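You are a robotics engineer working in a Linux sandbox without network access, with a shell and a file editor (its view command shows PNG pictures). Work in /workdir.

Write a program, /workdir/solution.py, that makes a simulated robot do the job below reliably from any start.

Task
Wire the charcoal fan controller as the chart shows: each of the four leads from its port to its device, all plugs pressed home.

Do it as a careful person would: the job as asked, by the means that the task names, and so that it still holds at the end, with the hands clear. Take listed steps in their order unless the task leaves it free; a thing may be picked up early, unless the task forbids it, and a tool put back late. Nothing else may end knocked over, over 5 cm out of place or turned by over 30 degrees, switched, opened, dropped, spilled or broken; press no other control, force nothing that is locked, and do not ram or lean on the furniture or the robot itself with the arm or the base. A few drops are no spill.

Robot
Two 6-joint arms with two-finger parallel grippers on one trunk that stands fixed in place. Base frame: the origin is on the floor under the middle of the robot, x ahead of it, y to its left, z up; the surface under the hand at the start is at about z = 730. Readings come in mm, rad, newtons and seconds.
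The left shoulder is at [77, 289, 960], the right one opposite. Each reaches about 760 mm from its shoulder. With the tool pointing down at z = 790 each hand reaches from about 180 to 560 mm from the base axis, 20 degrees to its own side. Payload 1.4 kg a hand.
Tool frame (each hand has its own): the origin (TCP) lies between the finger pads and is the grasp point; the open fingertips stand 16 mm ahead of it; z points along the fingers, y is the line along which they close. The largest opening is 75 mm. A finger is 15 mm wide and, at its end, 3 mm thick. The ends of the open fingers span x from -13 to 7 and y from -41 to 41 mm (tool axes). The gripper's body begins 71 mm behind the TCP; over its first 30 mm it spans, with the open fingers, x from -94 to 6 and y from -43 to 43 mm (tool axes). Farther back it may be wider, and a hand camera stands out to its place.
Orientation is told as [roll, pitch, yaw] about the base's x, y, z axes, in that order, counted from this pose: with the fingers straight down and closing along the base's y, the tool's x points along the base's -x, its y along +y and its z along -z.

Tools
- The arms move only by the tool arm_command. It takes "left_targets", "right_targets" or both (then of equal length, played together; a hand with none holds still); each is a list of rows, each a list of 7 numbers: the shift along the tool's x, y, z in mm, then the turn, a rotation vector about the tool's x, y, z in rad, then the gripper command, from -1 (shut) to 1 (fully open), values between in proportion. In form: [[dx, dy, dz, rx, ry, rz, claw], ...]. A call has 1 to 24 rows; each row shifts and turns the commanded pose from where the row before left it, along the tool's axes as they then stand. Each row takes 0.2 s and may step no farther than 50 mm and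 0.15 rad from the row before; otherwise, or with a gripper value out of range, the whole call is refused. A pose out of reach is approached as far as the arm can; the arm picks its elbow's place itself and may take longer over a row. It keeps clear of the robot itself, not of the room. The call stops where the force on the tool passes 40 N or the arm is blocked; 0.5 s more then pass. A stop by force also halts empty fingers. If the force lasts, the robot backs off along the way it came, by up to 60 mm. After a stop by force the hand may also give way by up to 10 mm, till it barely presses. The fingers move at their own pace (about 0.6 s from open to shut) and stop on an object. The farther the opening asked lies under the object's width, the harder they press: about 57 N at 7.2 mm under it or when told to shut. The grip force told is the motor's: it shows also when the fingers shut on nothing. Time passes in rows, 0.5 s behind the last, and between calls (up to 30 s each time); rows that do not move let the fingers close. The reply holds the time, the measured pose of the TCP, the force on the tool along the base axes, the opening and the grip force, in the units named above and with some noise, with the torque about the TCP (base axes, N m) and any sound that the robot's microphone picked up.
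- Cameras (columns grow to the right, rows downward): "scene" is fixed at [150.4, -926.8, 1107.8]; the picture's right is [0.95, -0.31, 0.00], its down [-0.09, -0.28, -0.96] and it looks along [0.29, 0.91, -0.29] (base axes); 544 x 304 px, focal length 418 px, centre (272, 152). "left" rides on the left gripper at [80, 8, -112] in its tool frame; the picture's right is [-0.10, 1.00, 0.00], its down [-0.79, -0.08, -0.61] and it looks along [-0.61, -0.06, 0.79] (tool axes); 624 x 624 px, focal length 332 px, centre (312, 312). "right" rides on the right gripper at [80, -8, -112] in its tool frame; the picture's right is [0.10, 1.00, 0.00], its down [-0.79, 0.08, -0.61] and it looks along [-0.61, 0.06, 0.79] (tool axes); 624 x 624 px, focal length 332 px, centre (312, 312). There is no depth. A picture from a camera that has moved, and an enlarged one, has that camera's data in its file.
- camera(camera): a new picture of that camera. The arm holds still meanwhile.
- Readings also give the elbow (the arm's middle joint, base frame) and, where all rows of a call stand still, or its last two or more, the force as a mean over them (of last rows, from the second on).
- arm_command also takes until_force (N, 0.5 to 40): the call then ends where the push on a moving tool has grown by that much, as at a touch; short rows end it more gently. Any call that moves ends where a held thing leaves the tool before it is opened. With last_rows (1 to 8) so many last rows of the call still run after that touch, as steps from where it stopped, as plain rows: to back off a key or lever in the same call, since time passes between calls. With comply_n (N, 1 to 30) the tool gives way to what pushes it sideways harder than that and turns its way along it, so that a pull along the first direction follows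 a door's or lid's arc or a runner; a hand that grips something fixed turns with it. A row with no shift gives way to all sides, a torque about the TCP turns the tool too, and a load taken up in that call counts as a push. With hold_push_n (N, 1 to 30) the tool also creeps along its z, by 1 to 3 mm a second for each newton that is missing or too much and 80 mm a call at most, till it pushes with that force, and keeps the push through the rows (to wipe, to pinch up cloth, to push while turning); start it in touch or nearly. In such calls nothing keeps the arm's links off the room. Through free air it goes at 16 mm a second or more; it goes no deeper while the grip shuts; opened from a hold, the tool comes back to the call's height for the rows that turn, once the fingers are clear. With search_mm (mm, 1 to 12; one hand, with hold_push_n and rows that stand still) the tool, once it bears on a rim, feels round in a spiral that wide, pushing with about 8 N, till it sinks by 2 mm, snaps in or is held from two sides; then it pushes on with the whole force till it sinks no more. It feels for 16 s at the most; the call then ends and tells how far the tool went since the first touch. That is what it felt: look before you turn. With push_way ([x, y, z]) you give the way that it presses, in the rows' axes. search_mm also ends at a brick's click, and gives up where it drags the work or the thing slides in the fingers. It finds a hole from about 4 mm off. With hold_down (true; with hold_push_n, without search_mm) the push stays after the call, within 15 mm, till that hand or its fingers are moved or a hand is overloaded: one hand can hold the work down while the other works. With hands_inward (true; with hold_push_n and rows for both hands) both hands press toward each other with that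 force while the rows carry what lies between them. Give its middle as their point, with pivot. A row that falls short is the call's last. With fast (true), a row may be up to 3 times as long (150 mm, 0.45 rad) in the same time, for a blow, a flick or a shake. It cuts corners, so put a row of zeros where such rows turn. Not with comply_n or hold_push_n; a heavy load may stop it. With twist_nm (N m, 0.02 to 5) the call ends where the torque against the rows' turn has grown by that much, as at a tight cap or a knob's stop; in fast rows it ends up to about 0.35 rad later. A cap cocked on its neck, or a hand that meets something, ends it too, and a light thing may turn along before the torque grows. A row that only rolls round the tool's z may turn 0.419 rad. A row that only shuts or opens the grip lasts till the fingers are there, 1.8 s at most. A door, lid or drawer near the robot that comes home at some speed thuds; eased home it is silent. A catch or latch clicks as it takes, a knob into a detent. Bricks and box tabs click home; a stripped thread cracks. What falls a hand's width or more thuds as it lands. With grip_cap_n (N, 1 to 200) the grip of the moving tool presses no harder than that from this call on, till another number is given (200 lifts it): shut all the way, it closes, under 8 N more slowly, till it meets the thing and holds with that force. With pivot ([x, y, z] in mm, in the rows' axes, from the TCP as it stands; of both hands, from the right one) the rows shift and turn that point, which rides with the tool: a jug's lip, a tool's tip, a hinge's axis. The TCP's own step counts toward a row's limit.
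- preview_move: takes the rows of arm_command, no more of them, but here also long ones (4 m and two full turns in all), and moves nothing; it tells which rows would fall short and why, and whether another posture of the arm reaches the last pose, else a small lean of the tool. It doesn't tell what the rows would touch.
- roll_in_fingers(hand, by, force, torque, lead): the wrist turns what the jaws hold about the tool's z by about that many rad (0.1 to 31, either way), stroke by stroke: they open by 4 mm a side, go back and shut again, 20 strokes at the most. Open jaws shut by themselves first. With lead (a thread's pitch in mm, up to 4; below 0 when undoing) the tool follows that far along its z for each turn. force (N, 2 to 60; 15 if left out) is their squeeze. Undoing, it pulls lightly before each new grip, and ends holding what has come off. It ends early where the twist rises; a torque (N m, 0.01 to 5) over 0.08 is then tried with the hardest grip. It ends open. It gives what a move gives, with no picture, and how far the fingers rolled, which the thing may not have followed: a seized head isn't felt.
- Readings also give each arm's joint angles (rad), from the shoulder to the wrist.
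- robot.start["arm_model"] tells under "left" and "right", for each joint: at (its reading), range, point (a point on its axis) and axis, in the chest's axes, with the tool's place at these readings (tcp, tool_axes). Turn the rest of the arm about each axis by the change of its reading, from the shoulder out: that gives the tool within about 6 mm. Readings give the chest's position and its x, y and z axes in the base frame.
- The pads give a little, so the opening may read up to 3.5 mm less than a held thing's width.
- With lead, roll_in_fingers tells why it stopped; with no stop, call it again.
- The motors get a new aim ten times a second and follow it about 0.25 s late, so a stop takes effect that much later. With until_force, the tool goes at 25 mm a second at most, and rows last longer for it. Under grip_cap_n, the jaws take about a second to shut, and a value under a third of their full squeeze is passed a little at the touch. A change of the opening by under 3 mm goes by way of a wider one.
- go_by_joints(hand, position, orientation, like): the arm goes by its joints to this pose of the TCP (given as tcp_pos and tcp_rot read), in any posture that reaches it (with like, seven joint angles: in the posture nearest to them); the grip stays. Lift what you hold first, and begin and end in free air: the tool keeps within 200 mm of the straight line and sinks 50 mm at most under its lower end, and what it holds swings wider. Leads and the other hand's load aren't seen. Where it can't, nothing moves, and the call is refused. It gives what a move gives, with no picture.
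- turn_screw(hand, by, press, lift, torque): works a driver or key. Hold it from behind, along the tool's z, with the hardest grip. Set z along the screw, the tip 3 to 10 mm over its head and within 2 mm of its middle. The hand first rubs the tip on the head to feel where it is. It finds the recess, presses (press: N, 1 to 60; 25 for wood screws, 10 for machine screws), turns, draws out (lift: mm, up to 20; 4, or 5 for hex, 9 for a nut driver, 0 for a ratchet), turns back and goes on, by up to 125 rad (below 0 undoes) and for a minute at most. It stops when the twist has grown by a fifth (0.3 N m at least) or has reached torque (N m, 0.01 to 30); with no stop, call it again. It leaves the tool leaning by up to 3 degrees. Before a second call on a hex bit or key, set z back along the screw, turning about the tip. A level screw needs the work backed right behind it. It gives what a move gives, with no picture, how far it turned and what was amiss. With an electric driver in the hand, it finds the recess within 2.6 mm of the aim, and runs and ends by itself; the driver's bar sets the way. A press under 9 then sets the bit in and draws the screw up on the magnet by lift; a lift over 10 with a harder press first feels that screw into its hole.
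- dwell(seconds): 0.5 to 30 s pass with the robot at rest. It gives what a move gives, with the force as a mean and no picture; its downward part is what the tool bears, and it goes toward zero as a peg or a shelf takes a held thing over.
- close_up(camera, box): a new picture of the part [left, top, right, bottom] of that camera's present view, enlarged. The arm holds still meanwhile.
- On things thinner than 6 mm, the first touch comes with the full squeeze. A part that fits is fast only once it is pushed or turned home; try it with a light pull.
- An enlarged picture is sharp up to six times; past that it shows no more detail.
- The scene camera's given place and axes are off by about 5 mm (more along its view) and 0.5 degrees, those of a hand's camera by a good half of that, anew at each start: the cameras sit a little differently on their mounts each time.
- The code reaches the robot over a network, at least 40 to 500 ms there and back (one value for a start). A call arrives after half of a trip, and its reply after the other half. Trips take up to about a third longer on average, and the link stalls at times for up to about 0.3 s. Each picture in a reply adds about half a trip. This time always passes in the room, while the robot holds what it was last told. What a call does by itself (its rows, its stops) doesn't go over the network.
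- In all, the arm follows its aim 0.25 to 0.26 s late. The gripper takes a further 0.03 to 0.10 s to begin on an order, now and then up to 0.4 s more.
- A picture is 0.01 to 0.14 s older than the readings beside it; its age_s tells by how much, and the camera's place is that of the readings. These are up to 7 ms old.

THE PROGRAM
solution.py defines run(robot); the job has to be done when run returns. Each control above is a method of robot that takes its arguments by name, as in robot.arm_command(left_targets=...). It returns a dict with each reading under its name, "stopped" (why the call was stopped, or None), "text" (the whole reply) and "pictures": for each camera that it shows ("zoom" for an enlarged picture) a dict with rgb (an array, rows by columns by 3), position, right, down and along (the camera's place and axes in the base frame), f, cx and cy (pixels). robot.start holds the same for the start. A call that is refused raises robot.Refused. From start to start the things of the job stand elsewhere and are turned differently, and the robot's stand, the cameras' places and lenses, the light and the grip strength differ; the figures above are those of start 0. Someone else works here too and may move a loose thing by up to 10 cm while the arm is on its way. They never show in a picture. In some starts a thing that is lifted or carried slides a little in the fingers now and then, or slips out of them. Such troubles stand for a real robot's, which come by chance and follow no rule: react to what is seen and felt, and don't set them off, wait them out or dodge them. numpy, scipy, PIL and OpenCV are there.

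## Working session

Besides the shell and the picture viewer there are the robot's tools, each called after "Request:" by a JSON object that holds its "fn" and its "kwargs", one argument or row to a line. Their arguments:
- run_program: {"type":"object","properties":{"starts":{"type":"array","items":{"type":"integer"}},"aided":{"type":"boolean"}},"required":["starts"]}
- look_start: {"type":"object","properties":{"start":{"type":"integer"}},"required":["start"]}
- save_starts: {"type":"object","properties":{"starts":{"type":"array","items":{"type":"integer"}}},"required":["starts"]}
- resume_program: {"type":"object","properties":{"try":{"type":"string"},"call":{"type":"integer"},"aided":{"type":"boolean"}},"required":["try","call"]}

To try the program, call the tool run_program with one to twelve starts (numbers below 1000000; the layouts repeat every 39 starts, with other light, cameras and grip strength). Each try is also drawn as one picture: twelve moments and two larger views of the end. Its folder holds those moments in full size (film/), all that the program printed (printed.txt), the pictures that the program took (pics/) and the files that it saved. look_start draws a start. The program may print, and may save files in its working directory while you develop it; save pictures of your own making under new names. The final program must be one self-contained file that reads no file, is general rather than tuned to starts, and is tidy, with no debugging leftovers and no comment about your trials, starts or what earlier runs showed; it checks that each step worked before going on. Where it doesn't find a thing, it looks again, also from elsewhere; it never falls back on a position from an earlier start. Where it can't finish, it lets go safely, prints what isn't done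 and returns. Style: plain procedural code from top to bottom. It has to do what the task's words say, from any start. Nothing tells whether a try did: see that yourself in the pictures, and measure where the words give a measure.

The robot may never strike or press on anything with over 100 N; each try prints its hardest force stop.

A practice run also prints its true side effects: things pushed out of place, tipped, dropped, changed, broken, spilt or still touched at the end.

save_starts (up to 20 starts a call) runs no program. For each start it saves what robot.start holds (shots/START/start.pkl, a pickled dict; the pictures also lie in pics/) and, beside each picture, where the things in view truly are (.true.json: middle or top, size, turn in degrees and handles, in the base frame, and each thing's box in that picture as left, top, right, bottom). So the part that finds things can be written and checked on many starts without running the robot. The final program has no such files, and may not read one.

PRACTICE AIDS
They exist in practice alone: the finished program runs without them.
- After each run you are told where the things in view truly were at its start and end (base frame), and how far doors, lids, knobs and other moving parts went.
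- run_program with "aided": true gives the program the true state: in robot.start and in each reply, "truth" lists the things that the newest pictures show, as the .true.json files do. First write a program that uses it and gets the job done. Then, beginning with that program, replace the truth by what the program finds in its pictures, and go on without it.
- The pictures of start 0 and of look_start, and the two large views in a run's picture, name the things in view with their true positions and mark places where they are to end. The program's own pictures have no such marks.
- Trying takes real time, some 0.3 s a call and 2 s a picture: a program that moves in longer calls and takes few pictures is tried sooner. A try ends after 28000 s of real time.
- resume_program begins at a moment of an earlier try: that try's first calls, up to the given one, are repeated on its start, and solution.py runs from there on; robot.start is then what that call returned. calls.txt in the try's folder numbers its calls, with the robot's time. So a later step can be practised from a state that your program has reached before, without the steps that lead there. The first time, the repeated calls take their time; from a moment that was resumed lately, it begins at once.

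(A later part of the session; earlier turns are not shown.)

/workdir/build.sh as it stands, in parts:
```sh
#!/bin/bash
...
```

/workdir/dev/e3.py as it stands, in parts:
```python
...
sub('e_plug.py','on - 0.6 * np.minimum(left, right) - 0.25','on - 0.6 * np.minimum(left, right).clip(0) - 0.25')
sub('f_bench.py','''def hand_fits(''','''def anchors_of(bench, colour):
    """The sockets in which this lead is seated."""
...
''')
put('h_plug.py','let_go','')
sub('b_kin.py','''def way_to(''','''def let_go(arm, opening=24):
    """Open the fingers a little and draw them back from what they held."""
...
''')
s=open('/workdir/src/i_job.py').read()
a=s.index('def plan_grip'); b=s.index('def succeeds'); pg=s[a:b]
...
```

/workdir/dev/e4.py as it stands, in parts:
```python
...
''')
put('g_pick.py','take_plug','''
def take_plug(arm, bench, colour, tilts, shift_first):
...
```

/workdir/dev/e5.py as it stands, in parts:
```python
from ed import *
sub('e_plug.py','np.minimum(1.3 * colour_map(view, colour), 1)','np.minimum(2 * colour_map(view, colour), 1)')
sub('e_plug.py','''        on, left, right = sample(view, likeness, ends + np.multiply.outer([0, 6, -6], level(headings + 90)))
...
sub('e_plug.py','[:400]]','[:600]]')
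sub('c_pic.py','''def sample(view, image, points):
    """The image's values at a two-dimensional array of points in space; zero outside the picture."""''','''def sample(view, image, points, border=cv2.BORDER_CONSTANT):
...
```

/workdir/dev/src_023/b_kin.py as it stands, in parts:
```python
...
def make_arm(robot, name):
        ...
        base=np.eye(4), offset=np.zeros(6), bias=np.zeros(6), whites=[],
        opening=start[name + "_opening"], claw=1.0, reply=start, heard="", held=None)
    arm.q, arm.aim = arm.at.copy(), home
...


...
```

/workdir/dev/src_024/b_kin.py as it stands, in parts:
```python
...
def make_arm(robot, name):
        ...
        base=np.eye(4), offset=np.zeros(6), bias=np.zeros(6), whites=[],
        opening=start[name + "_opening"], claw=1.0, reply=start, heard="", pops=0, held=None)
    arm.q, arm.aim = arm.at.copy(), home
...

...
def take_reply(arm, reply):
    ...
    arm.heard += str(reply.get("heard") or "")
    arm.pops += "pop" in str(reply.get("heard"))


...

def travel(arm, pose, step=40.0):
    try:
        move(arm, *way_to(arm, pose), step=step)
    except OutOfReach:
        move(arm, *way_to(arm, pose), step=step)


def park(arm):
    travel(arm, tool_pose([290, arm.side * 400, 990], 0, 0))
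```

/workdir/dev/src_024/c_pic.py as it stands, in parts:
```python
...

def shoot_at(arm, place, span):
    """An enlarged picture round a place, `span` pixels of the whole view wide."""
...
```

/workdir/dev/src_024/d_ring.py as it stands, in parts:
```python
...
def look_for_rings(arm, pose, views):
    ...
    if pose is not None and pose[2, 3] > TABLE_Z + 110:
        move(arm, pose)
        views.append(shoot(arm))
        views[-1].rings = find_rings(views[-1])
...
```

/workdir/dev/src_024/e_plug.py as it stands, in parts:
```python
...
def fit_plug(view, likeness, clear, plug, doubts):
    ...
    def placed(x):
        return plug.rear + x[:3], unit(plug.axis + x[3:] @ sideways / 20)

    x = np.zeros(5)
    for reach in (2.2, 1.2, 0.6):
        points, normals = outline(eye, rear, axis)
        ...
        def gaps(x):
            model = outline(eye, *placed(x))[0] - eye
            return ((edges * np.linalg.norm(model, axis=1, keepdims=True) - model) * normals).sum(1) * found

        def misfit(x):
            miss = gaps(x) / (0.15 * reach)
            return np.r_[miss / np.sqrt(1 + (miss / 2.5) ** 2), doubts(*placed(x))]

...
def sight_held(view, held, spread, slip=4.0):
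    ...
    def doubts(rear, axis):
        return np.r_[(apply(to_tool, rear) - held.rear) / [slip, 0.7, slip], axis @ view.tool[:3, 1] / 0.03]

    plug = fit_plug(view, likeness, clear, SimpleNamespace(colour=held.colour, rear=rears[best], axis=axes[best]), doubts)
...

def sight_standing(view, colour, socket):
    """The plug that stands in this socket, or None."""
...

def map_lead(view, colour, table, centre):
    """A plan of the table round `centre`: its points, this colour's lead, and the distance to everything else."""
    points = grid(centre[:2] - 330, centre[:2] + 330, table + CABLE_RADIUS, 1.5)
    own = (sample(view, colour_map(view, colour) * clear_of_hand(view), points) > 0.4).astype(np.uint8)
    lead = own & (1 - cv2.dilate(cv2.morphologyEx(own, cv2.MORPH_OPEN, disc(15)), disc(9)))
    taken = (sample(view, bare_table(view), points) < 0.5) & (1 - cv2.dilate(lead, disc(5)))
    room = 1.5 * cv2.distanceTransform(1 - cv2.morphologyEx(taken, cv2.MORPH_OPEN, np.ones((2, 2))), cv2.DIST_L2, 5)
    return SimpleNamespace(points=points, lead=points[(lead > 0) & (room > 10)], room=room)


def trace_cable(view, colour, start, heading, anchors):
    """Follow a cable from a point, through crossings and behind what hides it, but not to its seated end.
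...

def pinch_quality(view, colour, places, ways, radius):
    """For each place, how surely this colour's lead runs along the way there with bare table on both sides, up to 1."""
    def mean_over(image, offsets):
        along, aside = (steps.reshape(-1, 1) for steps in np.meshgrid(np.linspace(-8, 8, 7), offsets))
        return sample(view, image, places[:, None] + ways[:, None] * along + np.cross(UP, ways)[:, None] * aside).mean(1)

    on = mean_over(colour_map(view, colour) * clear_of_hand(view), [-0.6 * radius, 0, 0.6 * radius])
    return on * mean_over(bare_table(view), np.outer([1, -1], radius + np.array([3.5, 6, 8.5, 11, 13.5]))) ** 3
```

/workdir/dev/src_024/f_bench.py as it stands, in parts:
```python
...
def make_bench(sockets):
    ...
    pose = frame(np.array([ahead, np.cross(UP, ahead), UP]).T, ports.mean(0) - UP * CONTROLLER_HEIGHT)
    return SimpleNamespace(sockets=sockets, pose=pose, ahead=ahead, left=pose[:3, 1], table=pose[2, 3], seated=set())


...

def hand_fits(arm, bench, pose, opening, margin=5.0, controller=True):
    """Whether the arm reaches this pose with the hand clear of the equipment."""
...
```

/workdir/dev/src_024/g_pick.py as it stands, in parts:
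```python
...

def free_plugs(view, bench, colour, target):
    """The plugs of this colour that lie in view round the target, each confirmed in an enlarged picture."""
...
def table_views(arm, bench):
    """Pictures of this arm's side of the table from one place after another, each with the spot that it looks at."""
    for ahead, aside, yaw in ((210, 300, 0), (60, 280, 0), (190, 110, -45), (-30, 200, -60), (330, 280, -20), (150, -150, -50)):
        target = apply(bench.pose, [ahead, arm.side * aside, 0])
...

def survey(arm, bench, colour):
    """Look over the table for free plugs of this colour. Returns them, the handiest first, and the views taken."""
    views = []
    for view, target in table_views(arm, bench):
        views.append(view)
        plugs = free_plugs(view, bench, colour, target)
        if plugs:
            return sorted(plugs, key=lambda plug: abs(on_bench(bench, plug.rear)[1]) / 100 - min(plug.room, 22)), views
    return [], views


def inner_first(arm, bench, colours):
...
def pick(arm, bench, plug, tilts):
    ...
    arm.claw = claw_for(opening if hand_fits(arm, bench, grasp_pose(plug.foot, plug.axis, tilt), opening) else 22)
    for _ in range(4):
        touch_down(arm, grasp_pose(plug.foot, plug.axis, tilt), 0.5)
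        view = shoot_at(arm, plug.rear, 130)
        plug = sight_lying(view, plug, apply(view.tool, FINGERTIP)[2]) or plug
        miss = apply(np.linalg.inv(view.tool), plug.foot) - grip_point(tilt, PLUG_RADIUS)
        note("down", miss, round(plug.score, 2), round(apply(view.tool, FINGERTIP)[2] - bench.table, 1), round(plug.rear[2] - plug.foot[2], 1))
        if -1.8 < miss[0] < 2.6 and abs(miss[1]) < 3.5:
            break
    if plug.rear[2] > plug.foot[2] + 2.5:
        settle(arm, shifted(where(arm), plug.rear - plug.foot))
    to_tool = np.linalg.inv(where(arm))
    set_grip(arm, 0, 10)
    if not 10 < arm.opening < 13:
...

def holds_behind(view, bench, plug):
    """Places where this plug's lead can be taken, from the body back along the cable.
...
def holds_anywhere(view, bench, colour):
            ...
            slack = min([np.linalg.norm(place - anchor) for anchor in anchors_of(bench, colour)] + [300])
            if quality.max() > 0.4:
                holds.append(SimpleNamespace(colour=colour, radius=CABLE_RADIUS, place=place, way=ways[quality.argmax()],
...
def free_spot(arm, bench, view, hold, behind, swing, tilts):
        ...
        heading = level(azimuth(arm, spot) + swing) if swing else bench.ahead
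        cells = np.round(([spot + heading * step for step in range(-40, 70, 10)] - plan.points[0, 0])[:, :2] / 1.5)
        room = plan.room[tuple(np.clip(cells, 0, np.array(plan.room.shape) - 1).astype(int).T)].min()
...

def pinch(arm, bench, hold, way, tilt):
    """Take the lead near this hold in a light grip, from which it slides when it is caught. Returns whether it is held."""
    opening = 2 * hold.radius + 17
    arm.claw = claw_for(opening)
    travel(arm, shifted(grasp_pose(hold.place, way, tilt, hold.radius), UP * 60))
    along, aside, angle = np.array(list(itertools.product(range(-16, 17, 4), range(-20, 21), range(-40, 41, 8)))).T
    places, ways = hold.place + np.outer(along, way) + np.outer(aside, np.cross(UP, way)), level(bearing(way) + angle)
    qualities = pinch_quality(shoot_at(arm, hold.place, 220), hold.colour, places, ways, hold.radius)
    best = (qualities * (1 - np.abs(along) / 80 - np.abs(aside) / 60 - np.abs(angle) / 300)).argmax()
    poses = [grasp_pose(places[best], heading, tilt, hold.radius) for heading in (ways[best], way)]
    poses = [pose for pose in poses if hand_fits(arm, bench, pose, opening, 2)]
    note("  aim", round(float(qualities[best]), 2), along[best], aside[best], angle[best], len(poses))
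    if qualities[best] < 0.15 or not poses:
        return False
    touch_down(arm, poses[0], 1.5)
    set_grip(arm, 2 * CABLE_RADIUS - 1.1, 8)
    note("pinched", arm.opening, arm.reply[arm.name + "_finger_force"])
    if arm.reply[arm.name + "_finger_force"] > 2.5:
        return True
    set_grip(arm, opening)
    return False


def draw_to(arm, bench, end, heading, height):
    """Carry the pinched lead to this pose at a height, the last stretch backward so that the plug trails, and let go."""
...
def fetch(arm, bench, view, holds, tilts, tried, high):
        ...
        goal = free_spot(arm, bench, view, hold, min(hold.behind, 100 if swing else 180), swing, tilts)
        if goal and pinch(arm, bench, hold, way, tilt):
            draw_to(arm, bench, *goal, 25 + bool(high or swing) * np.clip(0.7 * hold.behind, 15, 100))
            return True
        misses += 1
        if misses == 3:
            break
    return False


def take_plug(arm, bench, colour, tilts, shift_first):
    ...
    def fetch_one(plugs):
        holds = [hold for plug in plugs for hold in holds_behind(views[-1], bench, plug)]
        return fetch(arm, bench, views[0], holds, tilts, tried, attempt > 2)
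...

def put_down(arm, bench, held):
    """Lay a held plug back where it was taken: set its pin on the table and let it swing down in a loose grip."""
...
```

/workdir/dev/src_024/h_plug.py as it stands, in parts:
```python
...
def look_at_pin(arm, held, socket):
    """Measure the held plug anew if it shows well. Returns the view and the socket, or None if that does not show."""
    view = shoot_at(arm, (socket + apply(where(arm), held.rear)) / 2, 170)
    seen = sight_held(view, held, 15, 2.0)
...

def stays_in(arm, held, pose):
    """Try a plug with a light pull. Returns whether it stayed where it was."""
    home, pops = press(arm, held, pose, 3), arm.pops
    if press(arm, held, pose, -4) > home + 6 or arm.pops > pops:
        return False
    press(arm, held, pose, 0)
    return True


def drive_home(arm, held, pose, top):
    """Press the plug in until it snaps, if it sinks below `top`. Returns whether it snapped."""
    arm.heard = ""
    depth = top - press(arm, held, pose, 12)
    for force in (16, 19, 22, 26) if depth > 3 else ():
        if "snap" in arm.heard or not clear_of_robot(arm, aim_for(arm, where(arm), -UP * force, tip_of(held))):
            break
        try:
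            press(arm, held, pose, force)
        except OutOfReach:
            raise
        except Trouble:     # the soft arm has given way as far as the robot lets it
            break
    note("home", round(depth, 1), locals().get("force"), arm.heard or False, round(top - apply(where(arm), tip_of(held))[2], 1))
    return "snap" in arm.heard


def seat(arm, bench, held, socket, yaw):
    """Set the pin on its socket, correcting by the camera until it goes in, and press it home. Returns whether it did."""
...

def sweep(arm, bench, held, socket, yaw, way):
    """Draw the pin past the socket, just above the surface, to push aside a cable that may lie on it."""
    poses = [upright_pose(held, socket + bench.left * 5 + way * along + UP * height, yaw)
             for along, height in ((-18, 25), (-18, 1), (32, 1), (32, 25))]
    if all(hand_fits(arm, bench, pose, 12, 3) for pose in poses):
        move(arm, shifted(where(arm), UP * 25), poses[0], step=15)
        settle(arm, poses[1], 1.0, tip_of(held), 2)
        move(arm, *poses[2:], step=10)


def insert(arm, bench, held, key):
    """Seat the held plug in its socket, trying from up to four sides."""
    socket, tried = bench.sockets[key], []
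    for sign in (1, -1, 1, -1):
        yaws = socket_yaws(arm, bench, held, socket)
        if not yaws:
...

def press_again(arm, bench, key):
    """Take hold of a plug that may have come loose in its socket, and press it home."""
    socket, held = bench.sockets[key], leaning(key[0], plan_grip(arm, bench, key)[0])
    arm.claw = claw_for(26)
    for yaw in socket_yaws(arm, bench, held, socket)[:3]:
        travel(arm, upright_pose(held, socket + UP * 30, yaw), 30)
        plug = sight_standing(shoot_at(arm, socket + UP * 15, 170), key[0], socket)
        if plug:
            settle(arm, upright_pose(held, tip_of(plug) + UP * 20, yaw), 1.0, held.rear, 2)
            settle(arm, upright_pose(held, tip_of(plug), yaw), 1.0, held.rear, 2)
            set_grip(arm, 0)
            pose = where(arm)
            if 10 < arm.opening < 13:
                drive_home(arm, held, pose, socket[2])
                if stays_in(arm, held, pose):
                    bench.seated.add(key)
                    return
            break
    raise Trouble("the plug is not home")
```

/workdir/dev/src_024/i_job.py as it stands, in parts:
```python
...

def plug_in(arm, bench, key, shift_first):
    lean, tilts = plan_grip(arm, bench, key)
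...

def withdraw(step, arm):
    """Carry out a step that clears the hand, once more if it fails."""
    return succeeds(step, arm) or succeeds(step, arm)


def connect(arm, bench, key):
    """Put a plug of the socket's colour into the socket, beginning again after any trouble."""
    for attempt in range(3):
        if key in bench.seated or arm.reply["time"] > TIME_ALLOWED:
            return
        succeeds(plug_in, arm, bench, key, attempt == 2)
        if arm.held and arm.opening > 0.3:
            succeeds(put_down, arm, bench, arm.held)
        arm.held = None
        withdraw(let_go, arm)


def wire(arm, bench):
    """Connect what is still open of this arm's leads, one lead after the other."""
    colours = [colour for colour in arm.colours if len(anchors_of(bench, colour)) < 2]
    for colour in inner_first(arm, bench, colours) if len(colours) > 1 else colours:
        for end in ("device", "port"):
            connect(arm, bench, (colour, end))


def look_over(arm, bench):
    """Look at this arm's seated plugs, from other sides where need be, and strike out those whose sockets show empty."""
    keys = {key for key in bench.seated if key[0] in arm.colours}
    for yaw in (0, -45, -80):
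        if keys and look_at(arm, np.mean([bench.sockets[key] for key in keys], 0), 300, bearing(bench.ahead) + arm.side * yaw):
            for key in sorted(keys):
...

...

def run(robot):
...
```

```bash
cd /workdir && cat dev/ed.py && python - <<'EOF'
import sys; sys.path.insert(0,'dev')
from ed import *
sub('e_plug','unit(plug.axis + x[3:] @ sideways / 20)','unit(plug.axis + x[3:5] @ sideways / 20)')
sub('e_plug','    x = np.zeros(5)\n','    x = np.zeros(6)     # shift, turn, and how much wider than it is the plug appears\n')
sub('e_plug','return ((edges * np.linalg.norm(model, axis=1, keepdims=True) - model) * normals).sum(1) * found','return (((edges * np.linalg.norm(model, axis=1, keepdims=True) - model) * normals).sum(1) - x[5]) * found')
sub('e_plug','doubts(*placed(x))]','x[5] / 0.06, doubts(*placed(x))]')
sub('e_plug','''        return np.r_[(apply(to_tool, rear) - held.rear) / [slip, 0.7, slip], axis @ view.tool[:3, 1] / 0.03]''',
'''        return np.r_[(apply(to_tool, rear) - held.rear) / [slip, 0.7, slip],
                     (axis @ view.tool[:3, :3] - held.axis) / [spread / 200, 0.03, spread / 200]]''')
EOF
./build.sh y1; cd dev; time OMP_NUM_THREADS=1 python t38.py
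```

```text
def sub(path, old, new, count=1):
    path='/workdir/src/'+path; s=open(path).read(); assert old in s, (path, old); open(path,'w').write(s.replace(old,new,count))
def put(path, name, text):
    """replace the top-level function `name` by text"""
    import re
    path='/workdir/src/'+path; s=open(path).read(); a=s.index('def %s('%name); assert a==0 or s[a-1]=='\n'
    m=re.search(r'\n\n\n(def |# ---|class )',s[a:]); b=a+m.start()+1 if m else len(s)
    text=text.strip('\n')
    s=s[:a]+text+'\n'+s[b:] if text else s[:a]+s[b+2:]
    open(path,'w').write(s)
held 128 [ 0.8  3.4  7.4 20.3]
pin 302 [ 0.7  1.7  5.8 13.4]
13:287h+20 17:317h-7 17:393h-7 17:398p-7 17:405p-7 18:209p+10 18:246p+12 18:307p+13 t2:306h-8 23:62h+11 23:673p+8 25:504p+9 25:761h+7 25:763p-6 t3:188p-7 t3:191p-7 t3:324p+6 t3:331p-7 t3:433h-10 t3:435p-6 38:102h-8 38:161h-7 38:311h-7 t4:637p+7 t5:59h-7 t5:120h+7 t5:184p+6 t8:108h+8Traceback (most recent call last):
  File "<stdin>", line 3, in <module>
  File "/workdir/dev/ed.py", line 2, in sub
    path='/workdir/src/'+path; s=open(path).read(); assert old in s, (path, old); open(path,'w').write(s.replace(old,new,count))
                                 ~~~~^^^^^^
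FileNotFoundError: [Errno 2] No such file or directory: '/workdir/src/e_plug'

real	1m19.774s
user	1m15.617s
sys	0m3.502s
```

```bash
cd /workdir && python - <<'EOF'
import sys; sys.path.insert(0,'dev')
from ed import *
sub('e_plug.py','unit(plug.axis + x[3:] @ sideways / 20)','unit(plug.axis + x[3:5] @ sideways / 20)')
sub('e_plug.py','    x = np.zeros(5)\n','    x = np.zeros(6)     # shift, turn, and how much wider than it is the plug appears\n')
sub('e_plug.py','return ((edges * np.linalg.norm(model, axis=1, keepdims=True) - model) * normals).sum(1) * found','return (((edges * np.linalg.norm(model, axis=1, keepdims=True) - model) * normals).sum(1) - x[5]) * found')
sub('e_plug.py','doubts(*placed(x))]','x[5] / 0.06, doubts(*placed(x))]')
sub('e_plug.py','''        return np.r_[(apply(to_tool, rear) - held.rear) / [slip, 0.7, slip], axis @ view.tool[:3, 1] / 0.03]''',
'''        return np.r_[(apply(to_tool, rear) - held.rear) / [slip, 0.7, slip],
                     (axis @ view.tool[:3, :3] - held.axis) / [spread / 200, 0.03, spread / 200]]''')
EOF
./build.sh y1; cd dev; time OMP_NUM_THREADS=1 python t38.py
```

```text
held 127 [0.8 3.8 6.  9.9]
pin 302 [nan nan nan nan]
17:398p-6 t2:306h-6 23:644h-6 25:504p+9 t3:177h-6 t3:188p-7 t3:191p-7 t3:433h-10 t3:435p-7 38:102h-6 38:311h-6 t4:732h+7 t8:108h+9/workdir/dev/t38.py:15: RuntimeWarning: invalid value encountered in arccos
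  e=np.degrees(np.arccos(-(v.tool[:3,:3]@held.axis)[2]))-tilt; E[kind].append(e)

real	1m26.237s
user	1m23.007s
sys	0m3.077s
```

```bash
cd /workdir/dev && awk '$1>=120 && $1<=285' ../runs/024_start23/notes.txt | grep "miss\|hover\|home" | sed 's/[][]//g; s/  */ /g; s/True/T/; s/False/F/' | tr '\n' '|' | cut -c1-1500; cat > t39.py <<'EOF'
from rep import *
import sys
ims=[];labs=[]
for a in sys.argv[3:]:
    run,ids=a.split(':'); P=dict(pics(run))
    for i in map(int,ids.split(',')):
        k=min(P,key=lambda k:abs(k-i)); ims.append(P[k]); labs.append('%s %d'%(run[9:],k))
sheet(ims,int(sys.argv[1]),int(sys.argv[2]),labels=labs)
EOF
python t39.py 6 260 024_start23:129,135,141,151,168,198,220,247,264,281 024_start3:197,218 024_start5:131,148 024_start4:628,646,742 024_start2:337
```

```text
122 hover 46 -0.8 2.5 -0.5 0.3 1.8 0.1|129 miss -2.1 -0.7 -0.9 T|133 home 3.1 26 F 6.1|135 miss -2. -0.4 -1.0 T|141 miss -0.7 1.9 -1.3 T|142 home 2.1 None F 2.1|144 miss -0.3 2.2 -1.7 T|151 miss -4.2 0.1 -1.2 T|152 home 0.6 None F 0.6|154 miss -2.7 0.3 -2.3 T|161 miss 3.5 -0.2 -3.5 T|168 miss 2.2 1.2 -4.3 T|169 home 2.2 None F 2.2|171 miss 2.7 0.8 -4.7 T|178 miss 1.9 0.7 -4.3 T|179 home 0.8 None F 0.8|181 miss 2.2 0.6 -4.2 T|190 hover 1 -0.2 1.6 -1.9 -0.9 1.6 -1.5|197 miss -1.9 -0. -2.8 T|202 home 5.2 26 F 8.1|204 miss -2. 0. -2.8 T|210 miss -1.6 -0.7 -2.8 T|211 home 1.2 None F 1.2|213 miss -1.5 -0.7 -2.5 T|220 miss 0.3 1.4 -2.6 T|221 home 1.3 None F 1.3|223 miss 0.3 1.4 -2.5 T|230 miss -1.7 -0.5 -2.6 T|231 home 1.5 None F 1.5|233 miss -1.7 -0.6 -2.6 T|240 miss 0.2 1.3 -2.8 T|241 home 1.3 None F 1.3|243 miss 0.2 1.3 -2.6 T|247 miss 0.1 1.2 -2.8 T|248 home 1.5 None F 1.5|250 miss 0.1 1.2 -2.9 T|259 hover 26 0.7 0.8 -1.5 -0.5 2.5 0.4|264 miss -3.5 -0. -0.9 T|265 home 9.6 16 F 9.6|275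 hover 61 0.5 2.3 -0.1 0. 1.9 0.6|282 miss -3.1 -0.7 -1.5 T|284 home 10.8 19 snap 17.3|
```

View /workdir/view/t.png

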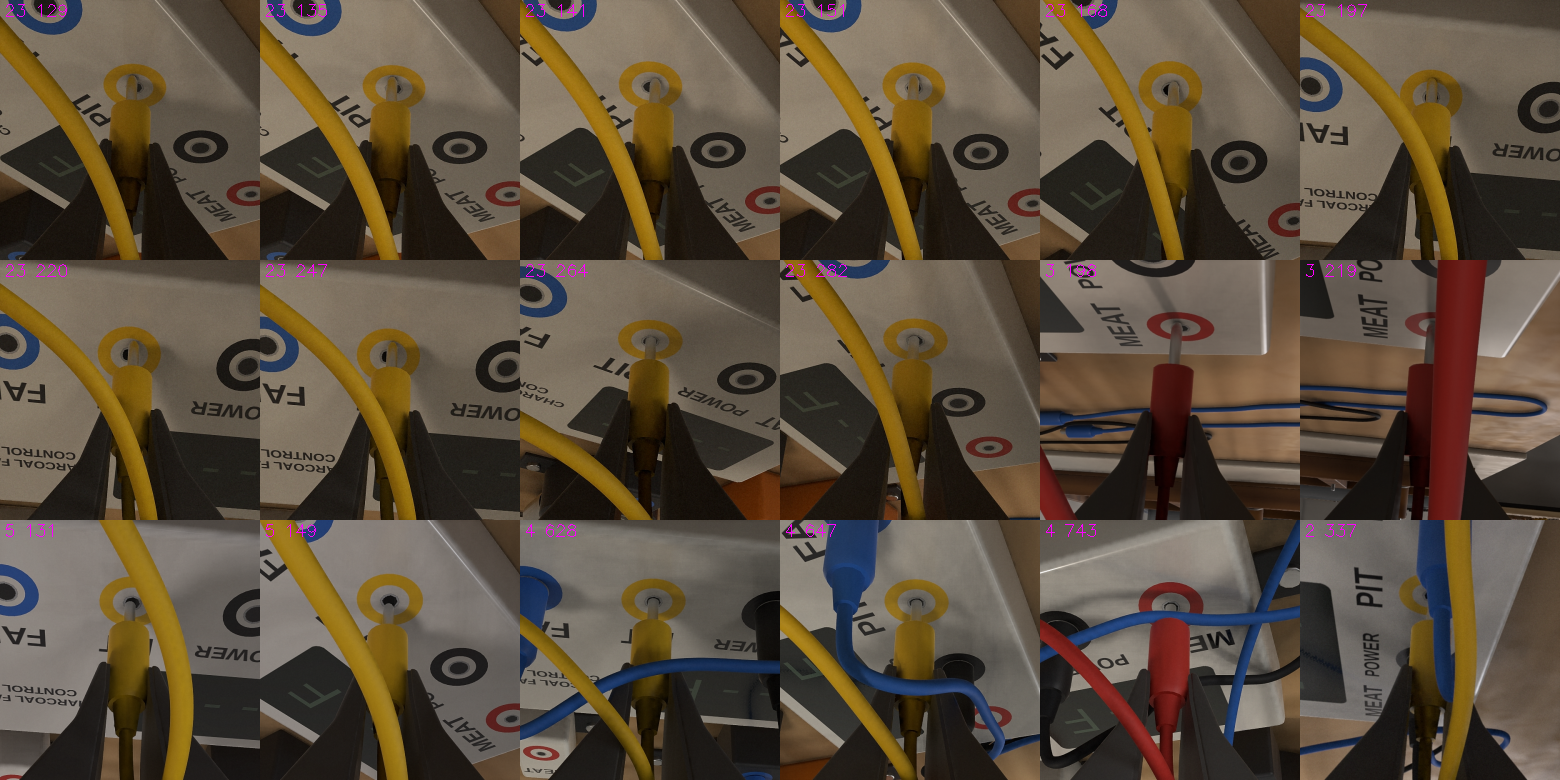

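```bash
cd /workdir && python - <<'EOF'
import sys; sys.path.insert(0,'dev')
from ed import *
# ---- rest after travelling
put('b_kin.py','travel','''
def travel(arm, pose, step=40.0):
    """Go to a pose over the equipment, and rest there until the soft arm has stopped swinging."""
    try:
        move(arm, *way_to(arm, pose), pose, pose, pose, step=step)
    except OutOfReach:
        move(arm, *way_to(arm, pose), pose, pose, pose, step=step)
''')
sub('b_kin.py',', heard="", pops=0, held=None)',', heard="", held=None)')
sub('b_kin.py','''    arm.pops += "pop" in str(reply.get("heard"))\n''','')
sub('d_ring.py','        move(arm, pose)\n','        move(arm, pose, pose, pose)\n')
put('c_pic.py','look_at','''
def look_at(arm, target, distance, yaw, tilts=(-10, 0, 10, 20, 30)):
    """Bring the hand camera to look at a place, with the first tilt that is in reach. Returns whether it could."""
    for tilt in tilts:
        pose = within_reach(arm, view_pose(target, yaw, tilt, 0, distance), 90 if tilt == tilts[-1] else 15)
        if pose is not None and pose[0, 3] > 230:
            travel(arm, pose)
            return True
    return False
''')
put('c_pic.py','shoot_at','''
def shoot_at(arm, places, span):
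    """An enlarged picture round one or more places, at least `span` pixels of the whole view wide."""
    camera = SimpleNamespace(camera=where(arm) @ arm.mount, f=arm.f, centre=np.array([312, 312]))
    pixels = project(camera, np.reshape(places, (-1, 3)))
    span = int(np.clip(np.ptp(pixels, axis=0).max() + 50, span, 300))
    corner = np.clip((pixels.min(0) + pixels.max(0) - span) / 2, 0, 624 - span)
    return shoot(arm, [*corner, *(corner + span)])
''')
# ---- gap under a seated plug
put('e_plug.py','sight_standing','''
def sight_collar(view, colour, socket):
    """The socket's middle, found by the near half of its ring while a plug may stand in it; or None."""
    own = colour_map(view, colour, False) * clear_of_hand(view)
    centres = grid(socket[:2] - 9, socket[:2] + 9, socket[2], 0.25).reshape(-1, 1, 3)
    spokes = level(bearing(view.camera[:3, 3] - socket) + np.arange(-110, 111, 10))
    scores = sum(sign * sample(view, own, centres + radius * spokes).mean(1)
                 for sign, radii in ((1, (8.0, 9.4, 10.2)), (-1, (10.9, 11.7, 13.0))) for radius in radii) / 3
    note("    collar", round(float(scores.max()), 2), centres[scores.argmax(), 0] - socket)
    return centres[scores.argmax(), 0] if scores.max() > 0.5 else None


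def sight_gap(view, colour, socket):
    """How far a plug stands off its socket at the most, judged by how much shows between it and the ring's near side."""
    centre, toward = sight_collar(view, colour, socket), view.camera[:3, 3] - socket
    slant, way = np.linalg.norm(toward[:2]) / toward[2], level(bearing(toward))
    if centre is None or slant < 0.5:
        return np.inf
    along, aside = np.meshgrid(np.arange(-3, 7.5, 0.1), np.linspace(-2.4, 2.4, 5))
    points = centre + along[..., None] * way + aside[..., None] * np.cross(UP, way)
    shown = sample(view, colour_map(view, colour, False) * clear_of_hand(view), points) < 0.4
    return np.median(0.1 * shown.sum(1)) / slant
''')
put('e_plug.py','map_lead','''
def map_lead(view, colour, table, centre):
    """A plan of the table round `centre`: its points, the distance to anything on it, and where this colour's lead lies free."""
    points = grid(centre[:2] - 330, centre[:2] + 330, table + CABLE_RADIUS, 1.5)
    own = (sample(view, colour_map(view, colour) * clear_of_hand(view), points) > 0.4).astype(np.uint8)
    lead = own & (1 - cv2.dilate(cv2.morphologyEx(own, cv2.MORPH_OPEN, disc(15)), disc(9)))
    taken = (sample(view, bare_table(view), points) < 0.5).astype(np.uint8)
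    room, from_others = (1.5 * cv2.distanceTransform(1 - cv2.morphologyEx(mask, cv2.MORPH_OPEN, np.ones((2, 2))), cv2.DIST_L2, 5)
                         for mask in (taken | lead, taken & (1 - cv2.dilate(lead, disc(5)))))
    return SimpleNamespace(points=points, room=room, lead=points[(lead > 0) & (from_others > 10)])
''')
put('e_plug.py','pinch_quality','''
def pinch_quality(view, colour, places, ways, radius):
    """For each place, how surely one strand of this colour runs along the way there with bare table on both sides.
    Up to 0.5 there is room for the fingertips alone, at 1 for open fingers."""
    def mean_over(image, offsets):
        along, aside = (steps.reshape(-1, 1) for steps in np.meshgrid(np.linspace(-8, 8, 7), np.outer([1, -1], offsets)))
        return sample(view, image, places[:, None] + ways[:, None] * along + np.cross(UP, ways)[:, None] * aside).mean(1)

    own, bare = colour_map(view, colour) * clear_of_hand(view), bare_table(view)
    single = mean_over(own, [0, 0.6 * radius]) * (1 - mean_over(own, [radius + 1.8])) ** 2
    near, far = (mean_over(bare, radius + np.array(offsets)) ** 3 for offsets in ((3.5, 5, 6.5), (9, 11.5, 14)))
    return single * near * (1 + far) / 2
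''')
# ---- picking
put('g_pick.py','free_plugs','''
def add_free_plugs(plugs, view, bench, colour, target):
    """Add the plugs of this colour that lie in view round the target, each confirmed in an enlarged picture."""
    guesses = [guess for guess in find_plugs(view, colour, bench.table, target, 330) if guess.score > 0.42
               and clearance(bench, np.linspace(middle_of(guess), view.camera[:3, 3], 100), needles=False) > 0]
    for guess in guesses[:4]:
        known = any(np.linalg.norm(middle_of(guess) - middle_of(plug)) < 22 for plug in plugs)
        if not known and len(plugs) < open_ends(bench, colour):
            close = shoot_at(view.arm, guess.rear, 130)
            plug = sight_lying(close, guess, bench.table)
            if plug and all(np.linalg.norm(middle_of(plug) - middle_of(other)) > (10 if other.view is view else 22) for other in plugs):
                plug.room, plug.view = finger_room(close, plug), view
                plugs.append(plug)
    note("survey", colour, len(guesses), [(round(float(p.score), 2), on_bench(bench, p.rear)[:2].round(), round(bearing(p.axis)), int(p.room)) for p in plugs])
''')
sub('g_pick.py','((210, 300, 0), (60, 280, 0), (190, 110, -45), (-30, 200, -60), (330, 280, -20), (150, -150, -50))','((210, 300, 0), (330, 280, -20), (60, 280, 0), (190, 110, -45), (-30, 200, -60), (150, -150, -50))')
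put('g_pick.py','survey','''
def survey(arm, bench, colour):
    """Look over the table for free plugs of this colour. Returns them, the handiest first, and the views taken."""
    plugs, views = [], []
    for view, target in table_views(arm, bench):
        views.append(view)
        add_free_plugs(plugs, view, bench, colour, target)
        if len(plugs) == open_ends(bench, colour) or plugs and len(views) > 1:
            break
    return sorted(plugs, key=lambda plug: abs(on_bench(bench, plug.rear)[1]) / 100 - min(plug.room, 22)), views
''')
sub('f_bench.py','def hand_fits(','''def open_ends(bench, colour):
    return 2 - len(anchors_of(bench, colour))


def hand_fits(''')
sub('f_bench.py','table=pose[2, 3], seated=set())','table=pose[2, 3],\n                           seated=set(), felt=set())')
put('g_pick.py','holds_behind','''
def holds_behind(bench, plug):
    """Places where this plug's lead can be taken, from the body back along the cable.
    Each has the way to the plug's nose, the length of cable up to the plug, and a cost."""
    view, colour = plug.view, plug.colour
    start = at_height(view, project(view, plug.rear - plug.axis * BOOT_LENGTH), bench.table + CABLE_RADIUS)
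    path = trace_cable(view, colour, start, bearing(-plug.axis), anchors_of(bench, colour))
    parts = [(PLUG_RADIUS, middle_of(plug)[None], level(bearing(plug.axis))[None], [-BODY_LENGTH / 2])]
    if len(path) > 4:
        parts.append((CABLE_RADIUS, path[2:-2], unit(path[:-4] - path[4:]), BOOT_LENGTH + 4 * np.arange(2, len(path) - 2)))
    return [SimpleNamespace(colour=colour, radius=radius, place=place, way=way, behind=behind, cost=behind / 120 - 3 * quality)
            for radius, places, ways, lengths in parts
            for place, way, behind, quality in zip(places, ways, lengths, pinch_quality(view, colour, places, ways, radius))
            if quality > 0.08]
''')
sub('g_pick.py','for step in range(-40, 70, 10)]','for step in range(-40, 100, 10)]')
sub('g_pick.py','if quality.max() > 0.4:','if quality.max() > 0.3:')
put('g_pick.py','pinch','''
def pinch(arm, bench, hold, way, tilt):
    """Take the lead near this hold in a light grip. Returns whether it is held."""
    arm.claw = claw_for(2 * hold.radius + 17)
    travel(arm, shifted(grasp_pose(hold.place, way, tilt, hold.radius), UP * 60))
    along, aside, angle = np.array(list(itertools.product(range(-16, 17, 4), range(-16, 17), range(-40, 41, 8)))).T
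    places, ways = hold.place + np.outer(along, way) + np.outer(aside, np.cross(UP, way)), level(bearing(way) + angle)
    qualities = pinch_quality(shoot_at(arm, hold.place, 220), hold.colour, places, ways, hold.radius)
    best = (qualities * (1 - np.abs(along) / 80 - np.abs(aside) / 40 - np.abs(angle) / 300)).argmax()
    opening = 2 * hold.radius + np.interp(qualities[best], [0.55, 0.9], [7, 17])
    poses = [grasp_pose(places[best], heading, tilt, hold.radius) for heading in (ways[best], way)]
    poses = [pose for pose in poses if hand_fits(arm, bench, pose, opening, 2)]
    note("  aim", round(float(qualities[best]), 2), along[best], aside[best], angle[best], len(poses))
    if qualities[best] < 0.15 or not poses:
        return False
    arm.claw = claw_for(opening)
    touch_down(arm, poses[0], 1.5)
    set_grip(arm, 2 * CABLE_RADIUS - 1.2, 200 if hold.radius == CABLE_RADIUS else 10)
    note("pinched", arm.opening, arm.reply[arm.name + "_finger_force"])
    if arm.reply[arm.name + "_finger_force"] > 2.5:
        return True
    set_grip(arm, opening)
    return False
''')
sub('g_pick.py','''        if goal and pinch(arm, bench, hold, way, tilt):
            draw_to(arm, bench, *goal, 25 + bool(high or swing) * np.clip(0.7 * hold.behind, 15, 100))
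            return True
''','''        try:
            if goal and pinch(arm, bench, hold, way, tilt):
                draw_to(arm, bench, *goal, 35 + np.clip(0.7 * hold.behind, 0, 100 if high or swing else 35))
                return True
        except Trouble:     # the lead has slipped from the fingers on the way
            let_go(arm, 30)
            return True
''')
sub('g_pick.py','holds_behind(views[-1], bench, plug)','holds_behind(bench, plug)')
sub('g_pick.py','def put_down(arm, bench, held):','def put_down(arm, held):')
# ---- seating
sub('h_plug.py','view = shoot_at(arm, (socket + apply(where(arm), held.rear)) / 2, 170)','view = shoot_at(arm, [socket, apply(where(arm), held.rear - held.axis * BOOT_LENGTH)], 170)')
put('h_plug.py','stays_in','''
def stays_in(arm, held, pose):
    """Try a plug with a light pull. Returns whether it stayed where it was."""
    home, arm.heard = press(arm, held, pose, 3), ""
    if press(arm, held, pose, -4) > home + 6 or "pop" in arm.heard:
        return False
    press(arm, held, pose, 0)
    return True


def pull_out(arm, held, pose):
    home = press(arm, held, pose, 0)
    if not any(press(arm, held, pose, -force) > home + 12 for force in (8, 12, 16, 20, 24, 24)):
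        raise Trouble("the plug does not come out again")


def shows_home(arm, colour, socket):
    """Whether the hand camera sees a plug stand flush in this socket."""
    gap = sight_gap(shoot_at(arm, socket, 104), colour, socket)
    note("  gap", colour, round(float(gap), 1))
    return gap < 1.3
''')
put('h_plug.py','drive_home','''
def drive_home(arm, held, pose, top):
    """Press the plug in, if it sinks below `top`. Returns the force at which it snapped, or None."""
    arm.heard = ""
    for force in (12, 16, 19, 22, 26):
        if not clear_of_robot(arm, aim_for(arm, where(arm), -UP * force, tip_of(held))):
            break
        try:
            depth = top - press(arm, held, pose, force)
        except OutOfReach:
            raise
        except Trouble:     # the soft arm has given way as far as the robot lets it
            depth = 0
        if "snap" in arm.heard or depth < 3:
            break
    note("home", 0, force, arm.heard or False, round(top - apply(where(arm), tip_of(held))[2], 1))
    return force if "snap" in arm.heard else None
''')
put('h_plug.py','seat','''
def seat(arm, held, socket, yaw, strict):
    """Set the pin on its socket, correcting by the camera until it goes in, and press it home. Returns whether it did.
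    If `strict`, a plug that was hard to press is pulled out again unless it is seen to have no cable caught under it."""
    _, first = look_at_pin(arm, held, socket)
    settle(arm, upright_pose(held, (socket if first is None else first) + UP * 7, yaw), 1.0, tip_of(held), 2)
    _, second = look_at_pin(arm, held, socket)
    note("hover", round(yaw), *[None if seen is None else seen - socket for seen in (first, second)])
    if first is None and second is None:
        return False
    socket = first if second is None else second
    goal = socket + UP
    for _ in range(5):
        settle(arm, upright_pose(held, goal + UP * 3.5, yaw), 0.6, tip_of(held))
        step_to(arm, upright_pose(held, goal - UP * 2, yaw), 4)
        pose, top = where(arm), goal[2]
        press(arm, held, pose, 4)
        note("peck", (apply(pose, tip_of(held)) - goal) @ np.array([level(yaw), level(yaw + 90), UP]).T)
        goal, ahead, aside = place_of_hole(arm, held, socket)
        if -8 < ahead < 2.8 and abs(aside) < 2.8:
            force = drive_home(arm, held, pose, top)
            if force and stays_in(arm, held, pose):
                note("  seen", force > 19 or shows_home(arm, held.colour, socket))
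                if force <= 19 or not strict or shows_home(arm, held.colour, socket):
                    return True
            if force or press(arm, held, pose, 3) < top - PIN_LENGTH[held.colour] / 2:
                pull_out(arm, held, pose)
                return False
            goal, _, _ = place_of_hole(arm, held, socket)
        if goal[2] < top - 3:
            press(arm, held, pose, -8)
    return False
''')
put('h_plug.py','sweep','''
def sweep(arm, bench, held, socket, yaw, way):
    """Draw the pin over the surface past the socket, to push aside a cable that lies on it or hangs above it."""
    beside = socket + bench.left * 6 * np.sign(on_bench(bench, socket)[1])
    move(arm, shifted(where(arm), UP * max(0, socket[2] + 12 - apply(where(arm), tip_of(held))[2])), step=10)
    for far in (70, 50, 30):
        poses = [upright_pose(held, beside + way * along + UP * height, yaw)
                 for along, height in ((-18, 10), (-18, 0), (far / 2, 0), (far, 0), (far, 12))]
        if all(hand_fits(arm, bench, pose, 12, 3) for pose in poses):
            note("  sweep", far, round(bearing(way)))
            move(arm, poses[0], step=15)
            settle(arm, poses[1], 1.5, tip_of(held), 2)
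            move(arm, *poses[2:], step=10)
            return
''')
put('h_plug.py','insert','''
def insert(arm, bench, held, key, yaw=None):
    """Seat the held plug in its socket, trying from several sides. A `yaw` tells that it has just been there."""
    socket, tried = bench.sockets[key], []
    for attempt in range(6):
        yaws = socket_yaws(arm, bench, held, socket)
        if not yaws:
            raise Trouble("the socket cannot be reached")
        tried.append(min(yaws[:3], key=tried.count))
        if yaw is None:
            travel(arm, upright_pose(held, socket + UP * 22, tried[-1]), 30)
        else:       # the plug stays low, so that it does not come down on the cable again
            sweep(arm, bench, held, socket, yaw, bench.ahead * (-1) ** attempt)
            move(arm, *[upright_pose(held, socket + UP * 10, heading) for heading in (yaw, tried[-1], tried[-1])], step=15)
        yaw = tried[-1]
        if seat(arm, held, socket, yaw, attempt < 4):
            return
    raise Trouble("the pin did not find the hole")
''')
put('h_plug.py','press_again','''
def press_again(arm, bench, key):
    """Feel for the plug in this socket and press it home; seat it anew if it is not then seen to be flush."""
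    colour, socket = key[0], bench.sockets[key]
    held, widest = leaning(colour, plan_grip(arm, bench, key)[0], (-3, 0, 6)), 0
    held.source = SimpleNamespace(colour=colour, rear=apply(bench.pose, [110, arm.side * 280, PLUG_RADIUS]), axis=bench.ahead)
    for yaw in socket_yaws(arm, bench, held, socket)[:3]:
        arm.claw = claw_for(24)
        travel(arm, upright_pose(held, socket + UP * 30, yaw), 30)
        seen = sight_collar(shoot_at(arm, socket, 104), colour, socket)
        for height in (22, 0):
            place = (socket if seen is None else seen) + UP * (height - PIN_LENGTH[colour])
            settle(arm, upright_pose(held, place, yaw), 1.0, held.rear, 2)
        set_grip(arm, 0, 10)
        note("felt", key, round(yaw), arm.opening)
        if 10 < arm.opening < 13:
            break
        widest = max(widest, arm.opening)
        let_go(arm)
    else:
        if widest < 10:
            bench.seated.remove(key)
        raise Trouble("the %s plug was not felt in its %s" % key)
    set_grip(arm, 0)
    bench.seated.remove(key)
    arm.held, pose = held, where(arm)
    look_at_pin(arm, held, socket)
    drive_home(arm, held, pose, socket[2])
    if not (stays_in(arm, held, pose) and shows_home(arm, colour, socket)):
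        pull_out(arm, held, pose)
        insert(arm, bench, held, key, yaw)
    bench.seated.add(key)
    arm.held = None
''')
s=open('src/i_job.py').read()
a=s.index('def plug_in(')
s=s[:a]+'''def withdraw(step, arm):
    """Carry out a step that clears the hand, once more if it fails."""
    return succeeds(step, arm) or succeeds(step, arm)


def empty_hand(arm):
    if arm.held and arm.opening > 0.3:
        succeeds(put_down, arm, arm.held)
    arm.held = None
    withdraw(let_go, arm)


def plug_in(arm, bench, key, shift_first):
    lean, tilts = plan_grip(arm, bench, key)
    note("==", key, lean, tilts, "t", arm.reply["time"])
    bench.felt.clear()
    arm.held = take_plug(arm, bench, key[0], tilts, shift_first)
    swivel(arm, bench, arm.held, lean, bench.sockets[key])
    insert(arm, bench, arm.held, key)
    bench.seated.add(key)
    arm.held = None


def wire(arm, bench):
    """Connect what is still open of this arm's leads, one lead after the other, beginning a plug again after trouble."""
    colours = [colour for colour in arm.colours if open_ends(bench, colour)]
    for colour in inner_first(arm, bench, colours) if len(colours) > 1 else colours:
        for end, attempt in itertools.product(("device", "port"), range(3)):
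            if (colour, end) not in bench.seated and arm.reply["time"] < TIME_ALLOWED:
                succeeds(plug_in, arm, bench, (colour, end), attempt == 2)
                empty_hand(arm)


def look_over(arm, bench, doubtful):
    """Look at the sockets from one side after another, and strike from `doubtful` those whose plugs are seen flush."""
    target = apply(bench.pose, [60, arm.side * 40, CONTROLLER_HEIGHT])
    for yaw in (-35, 0, -70, -18):
        if doubtful and look_at(arm, target, 290, bearing(bench.ahead) + arm.side * yaw, (28, 20, 36)):
            note("review", arm.name, yaw, sorted(doubtful))
            doubtful -= {key for key in sorted(doubtful) if shows_home(arm, key[0], bench.sockets[key])}


def review(arms, bench):
    """Check by eye that the seated plugs are still home, and by hand those that do not show. Returns whether all showed."""
    doubtful = bench.seated - bench.felt
    for arm in arms:
        if doubtful:
            succeeds(look_over, arm, bench, doubtful)
            withdraw(park, arm)
    for arm in arms:
        keys = sorted(key for key in doubtful if key[0] in arm.colours)
        for key in keys:
            succeeds(press_again, arm, bench, key)
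            bench.felt.add(key)
            empty_hand(arm)
        if keys:
            withdraw(park, arm)
    return not doubtful


'''+s[s.index('def run('):]
a=s.index('    for _ in range(4):')
s=s[:a]+'''    for _ in range(4):
        for arm in arms:
            if any(open_ends(bench, colour) for colour in arm.colours):
                succeeds(wire, arm, bench)
                withdraw(park, arm)
        if review(arms, bench) and len(bench.seated) == len(bench.sockets):
            break
    for colour, end in sorted(set(bench.sockets) - bench.seated):
        print("Not done: the %s lead is not plugged into its %s." % (colour, end))
    if len(bench.seated) == len(bench.sockets):
        print("All four leads are connected.")
'''
open('src/i_job.py','w').write(s)
EOF
./build.sh y1 && python dev/lint.py 2>&1 | tail; cat > dev/t40.py <<'EOF'
from rep import *
import sol,re,glob
log=[]; sol.note=lambda *a: log.append(a)
for run in sorted(glob.glob('/workdir/runs/024_*')):
    arms,bench,cal,views=pickle.load(open(run+'/views.pkl','rb')); V={v.i:v for v in views}; out=[]
    for l in open(run+'/notes.txt'):
        if ' ring ' in l:
            key=tuple(re.findall(r"'(\w+)'",l)[:2]); v=V[int(l.split()[0])]; v.rgb=v.rgb.astype(np.float32); s=bench.sockets[key]
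            t=v.camera[:3,3]-s; g=sight_gap(v,key[0],s)
            if np.linalg.norm(t[:2])/t[2]>0.5: out.append('%d%s%s:%.2f/%.1f'%(v.i,key[0][:3],key[1][0],log[-1][1],g))
    print(run[-2:],*out)
EOF
cd dev; OMP_NUM_THREADS=1 python t40.py
```

```text
unused set()
long lines 10
13 712blad:0.88/4.9 714blud:0.57/0.0 715blup:0.60/10.6 717blud:0.83/0.0 720redd:0.74/3.8 721redp:0.97/0.0 722yeld:0.89/0.0
17 468blad:0.90/11.0 470blud:0.67/0.0 473blud:0.79/0.0 474blup:0.40/inf 477redd:0.45/inf 479yeld:0.80/0.3 777blad:0.87/10.9 779blud:0.75/0.0 780blup:0.70/0.0 782blud:0.77/0.0 785redd:0.54/13.7 786redp:0.70/0.4 787yeld:0.73/0.0
18 807redp:0.49/inf 808yeld:0.79/0.0 811redp:0.56/5.7 814blad:0.88/10.9 816blud:0.72/0.0 817blup:0.96/0.0
t2 547blad:0.89/13.9 549blud:0.54/0.0 552blap:0.45/inf 553blud:0.72/0.0 560yeld:0.89/0.0
23 683redd:0.77/0.0 684redp:0.42/inf 685yeld:0.94/0.0 688redp:0.78/9.9 691redp:0.83/3.6 695blad:0.91/13.8 697blud:0.41/inf
25 792redd:0.65/3.8 793redp:0.82/0.4 794yeld:0.78/0.0 798blad:0.91/13.8 800blud:0.53/0.0 804blud:0.69/0.0
t3 552redd:0.77/0.6 553redp:0.98/1.3 554yeld:0.88/0.4 558blad:0.84/14.3 560blud:0.43/inf
36 528redd:0.80/0.0 529redp:0.98/0.0 530yeld:0.93/0.1 534blad:0.79/13.9 536blud:0.70/0.0
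38 540redd:0.75/4.8 542yeld:0.91/0.0 545redp:0.64/0.0 548blad:0.91/13.7 550blud:0.48/inf
t4 754blad:0.92/13.7 756blud:0.50/0.0 759blud:0.63/0.0 760blup:0.52/0.0 763redd:0.75/6.5 765yeld:0.90/0.0
t5 512redd:0.63/11.7 514yeld:0.90/0.0 518blad:0.91/14.0 520blud:0.48/inf 523blud:0.66/0.0 524blup:0.52/0.0 526blud:0.80/0.0
t8 532redd:0.79/0.0 533redp:0.86/0.4 534yeld:0.90/0.0 538blad:0.80/14.0 540blud:0.69/0.0
```

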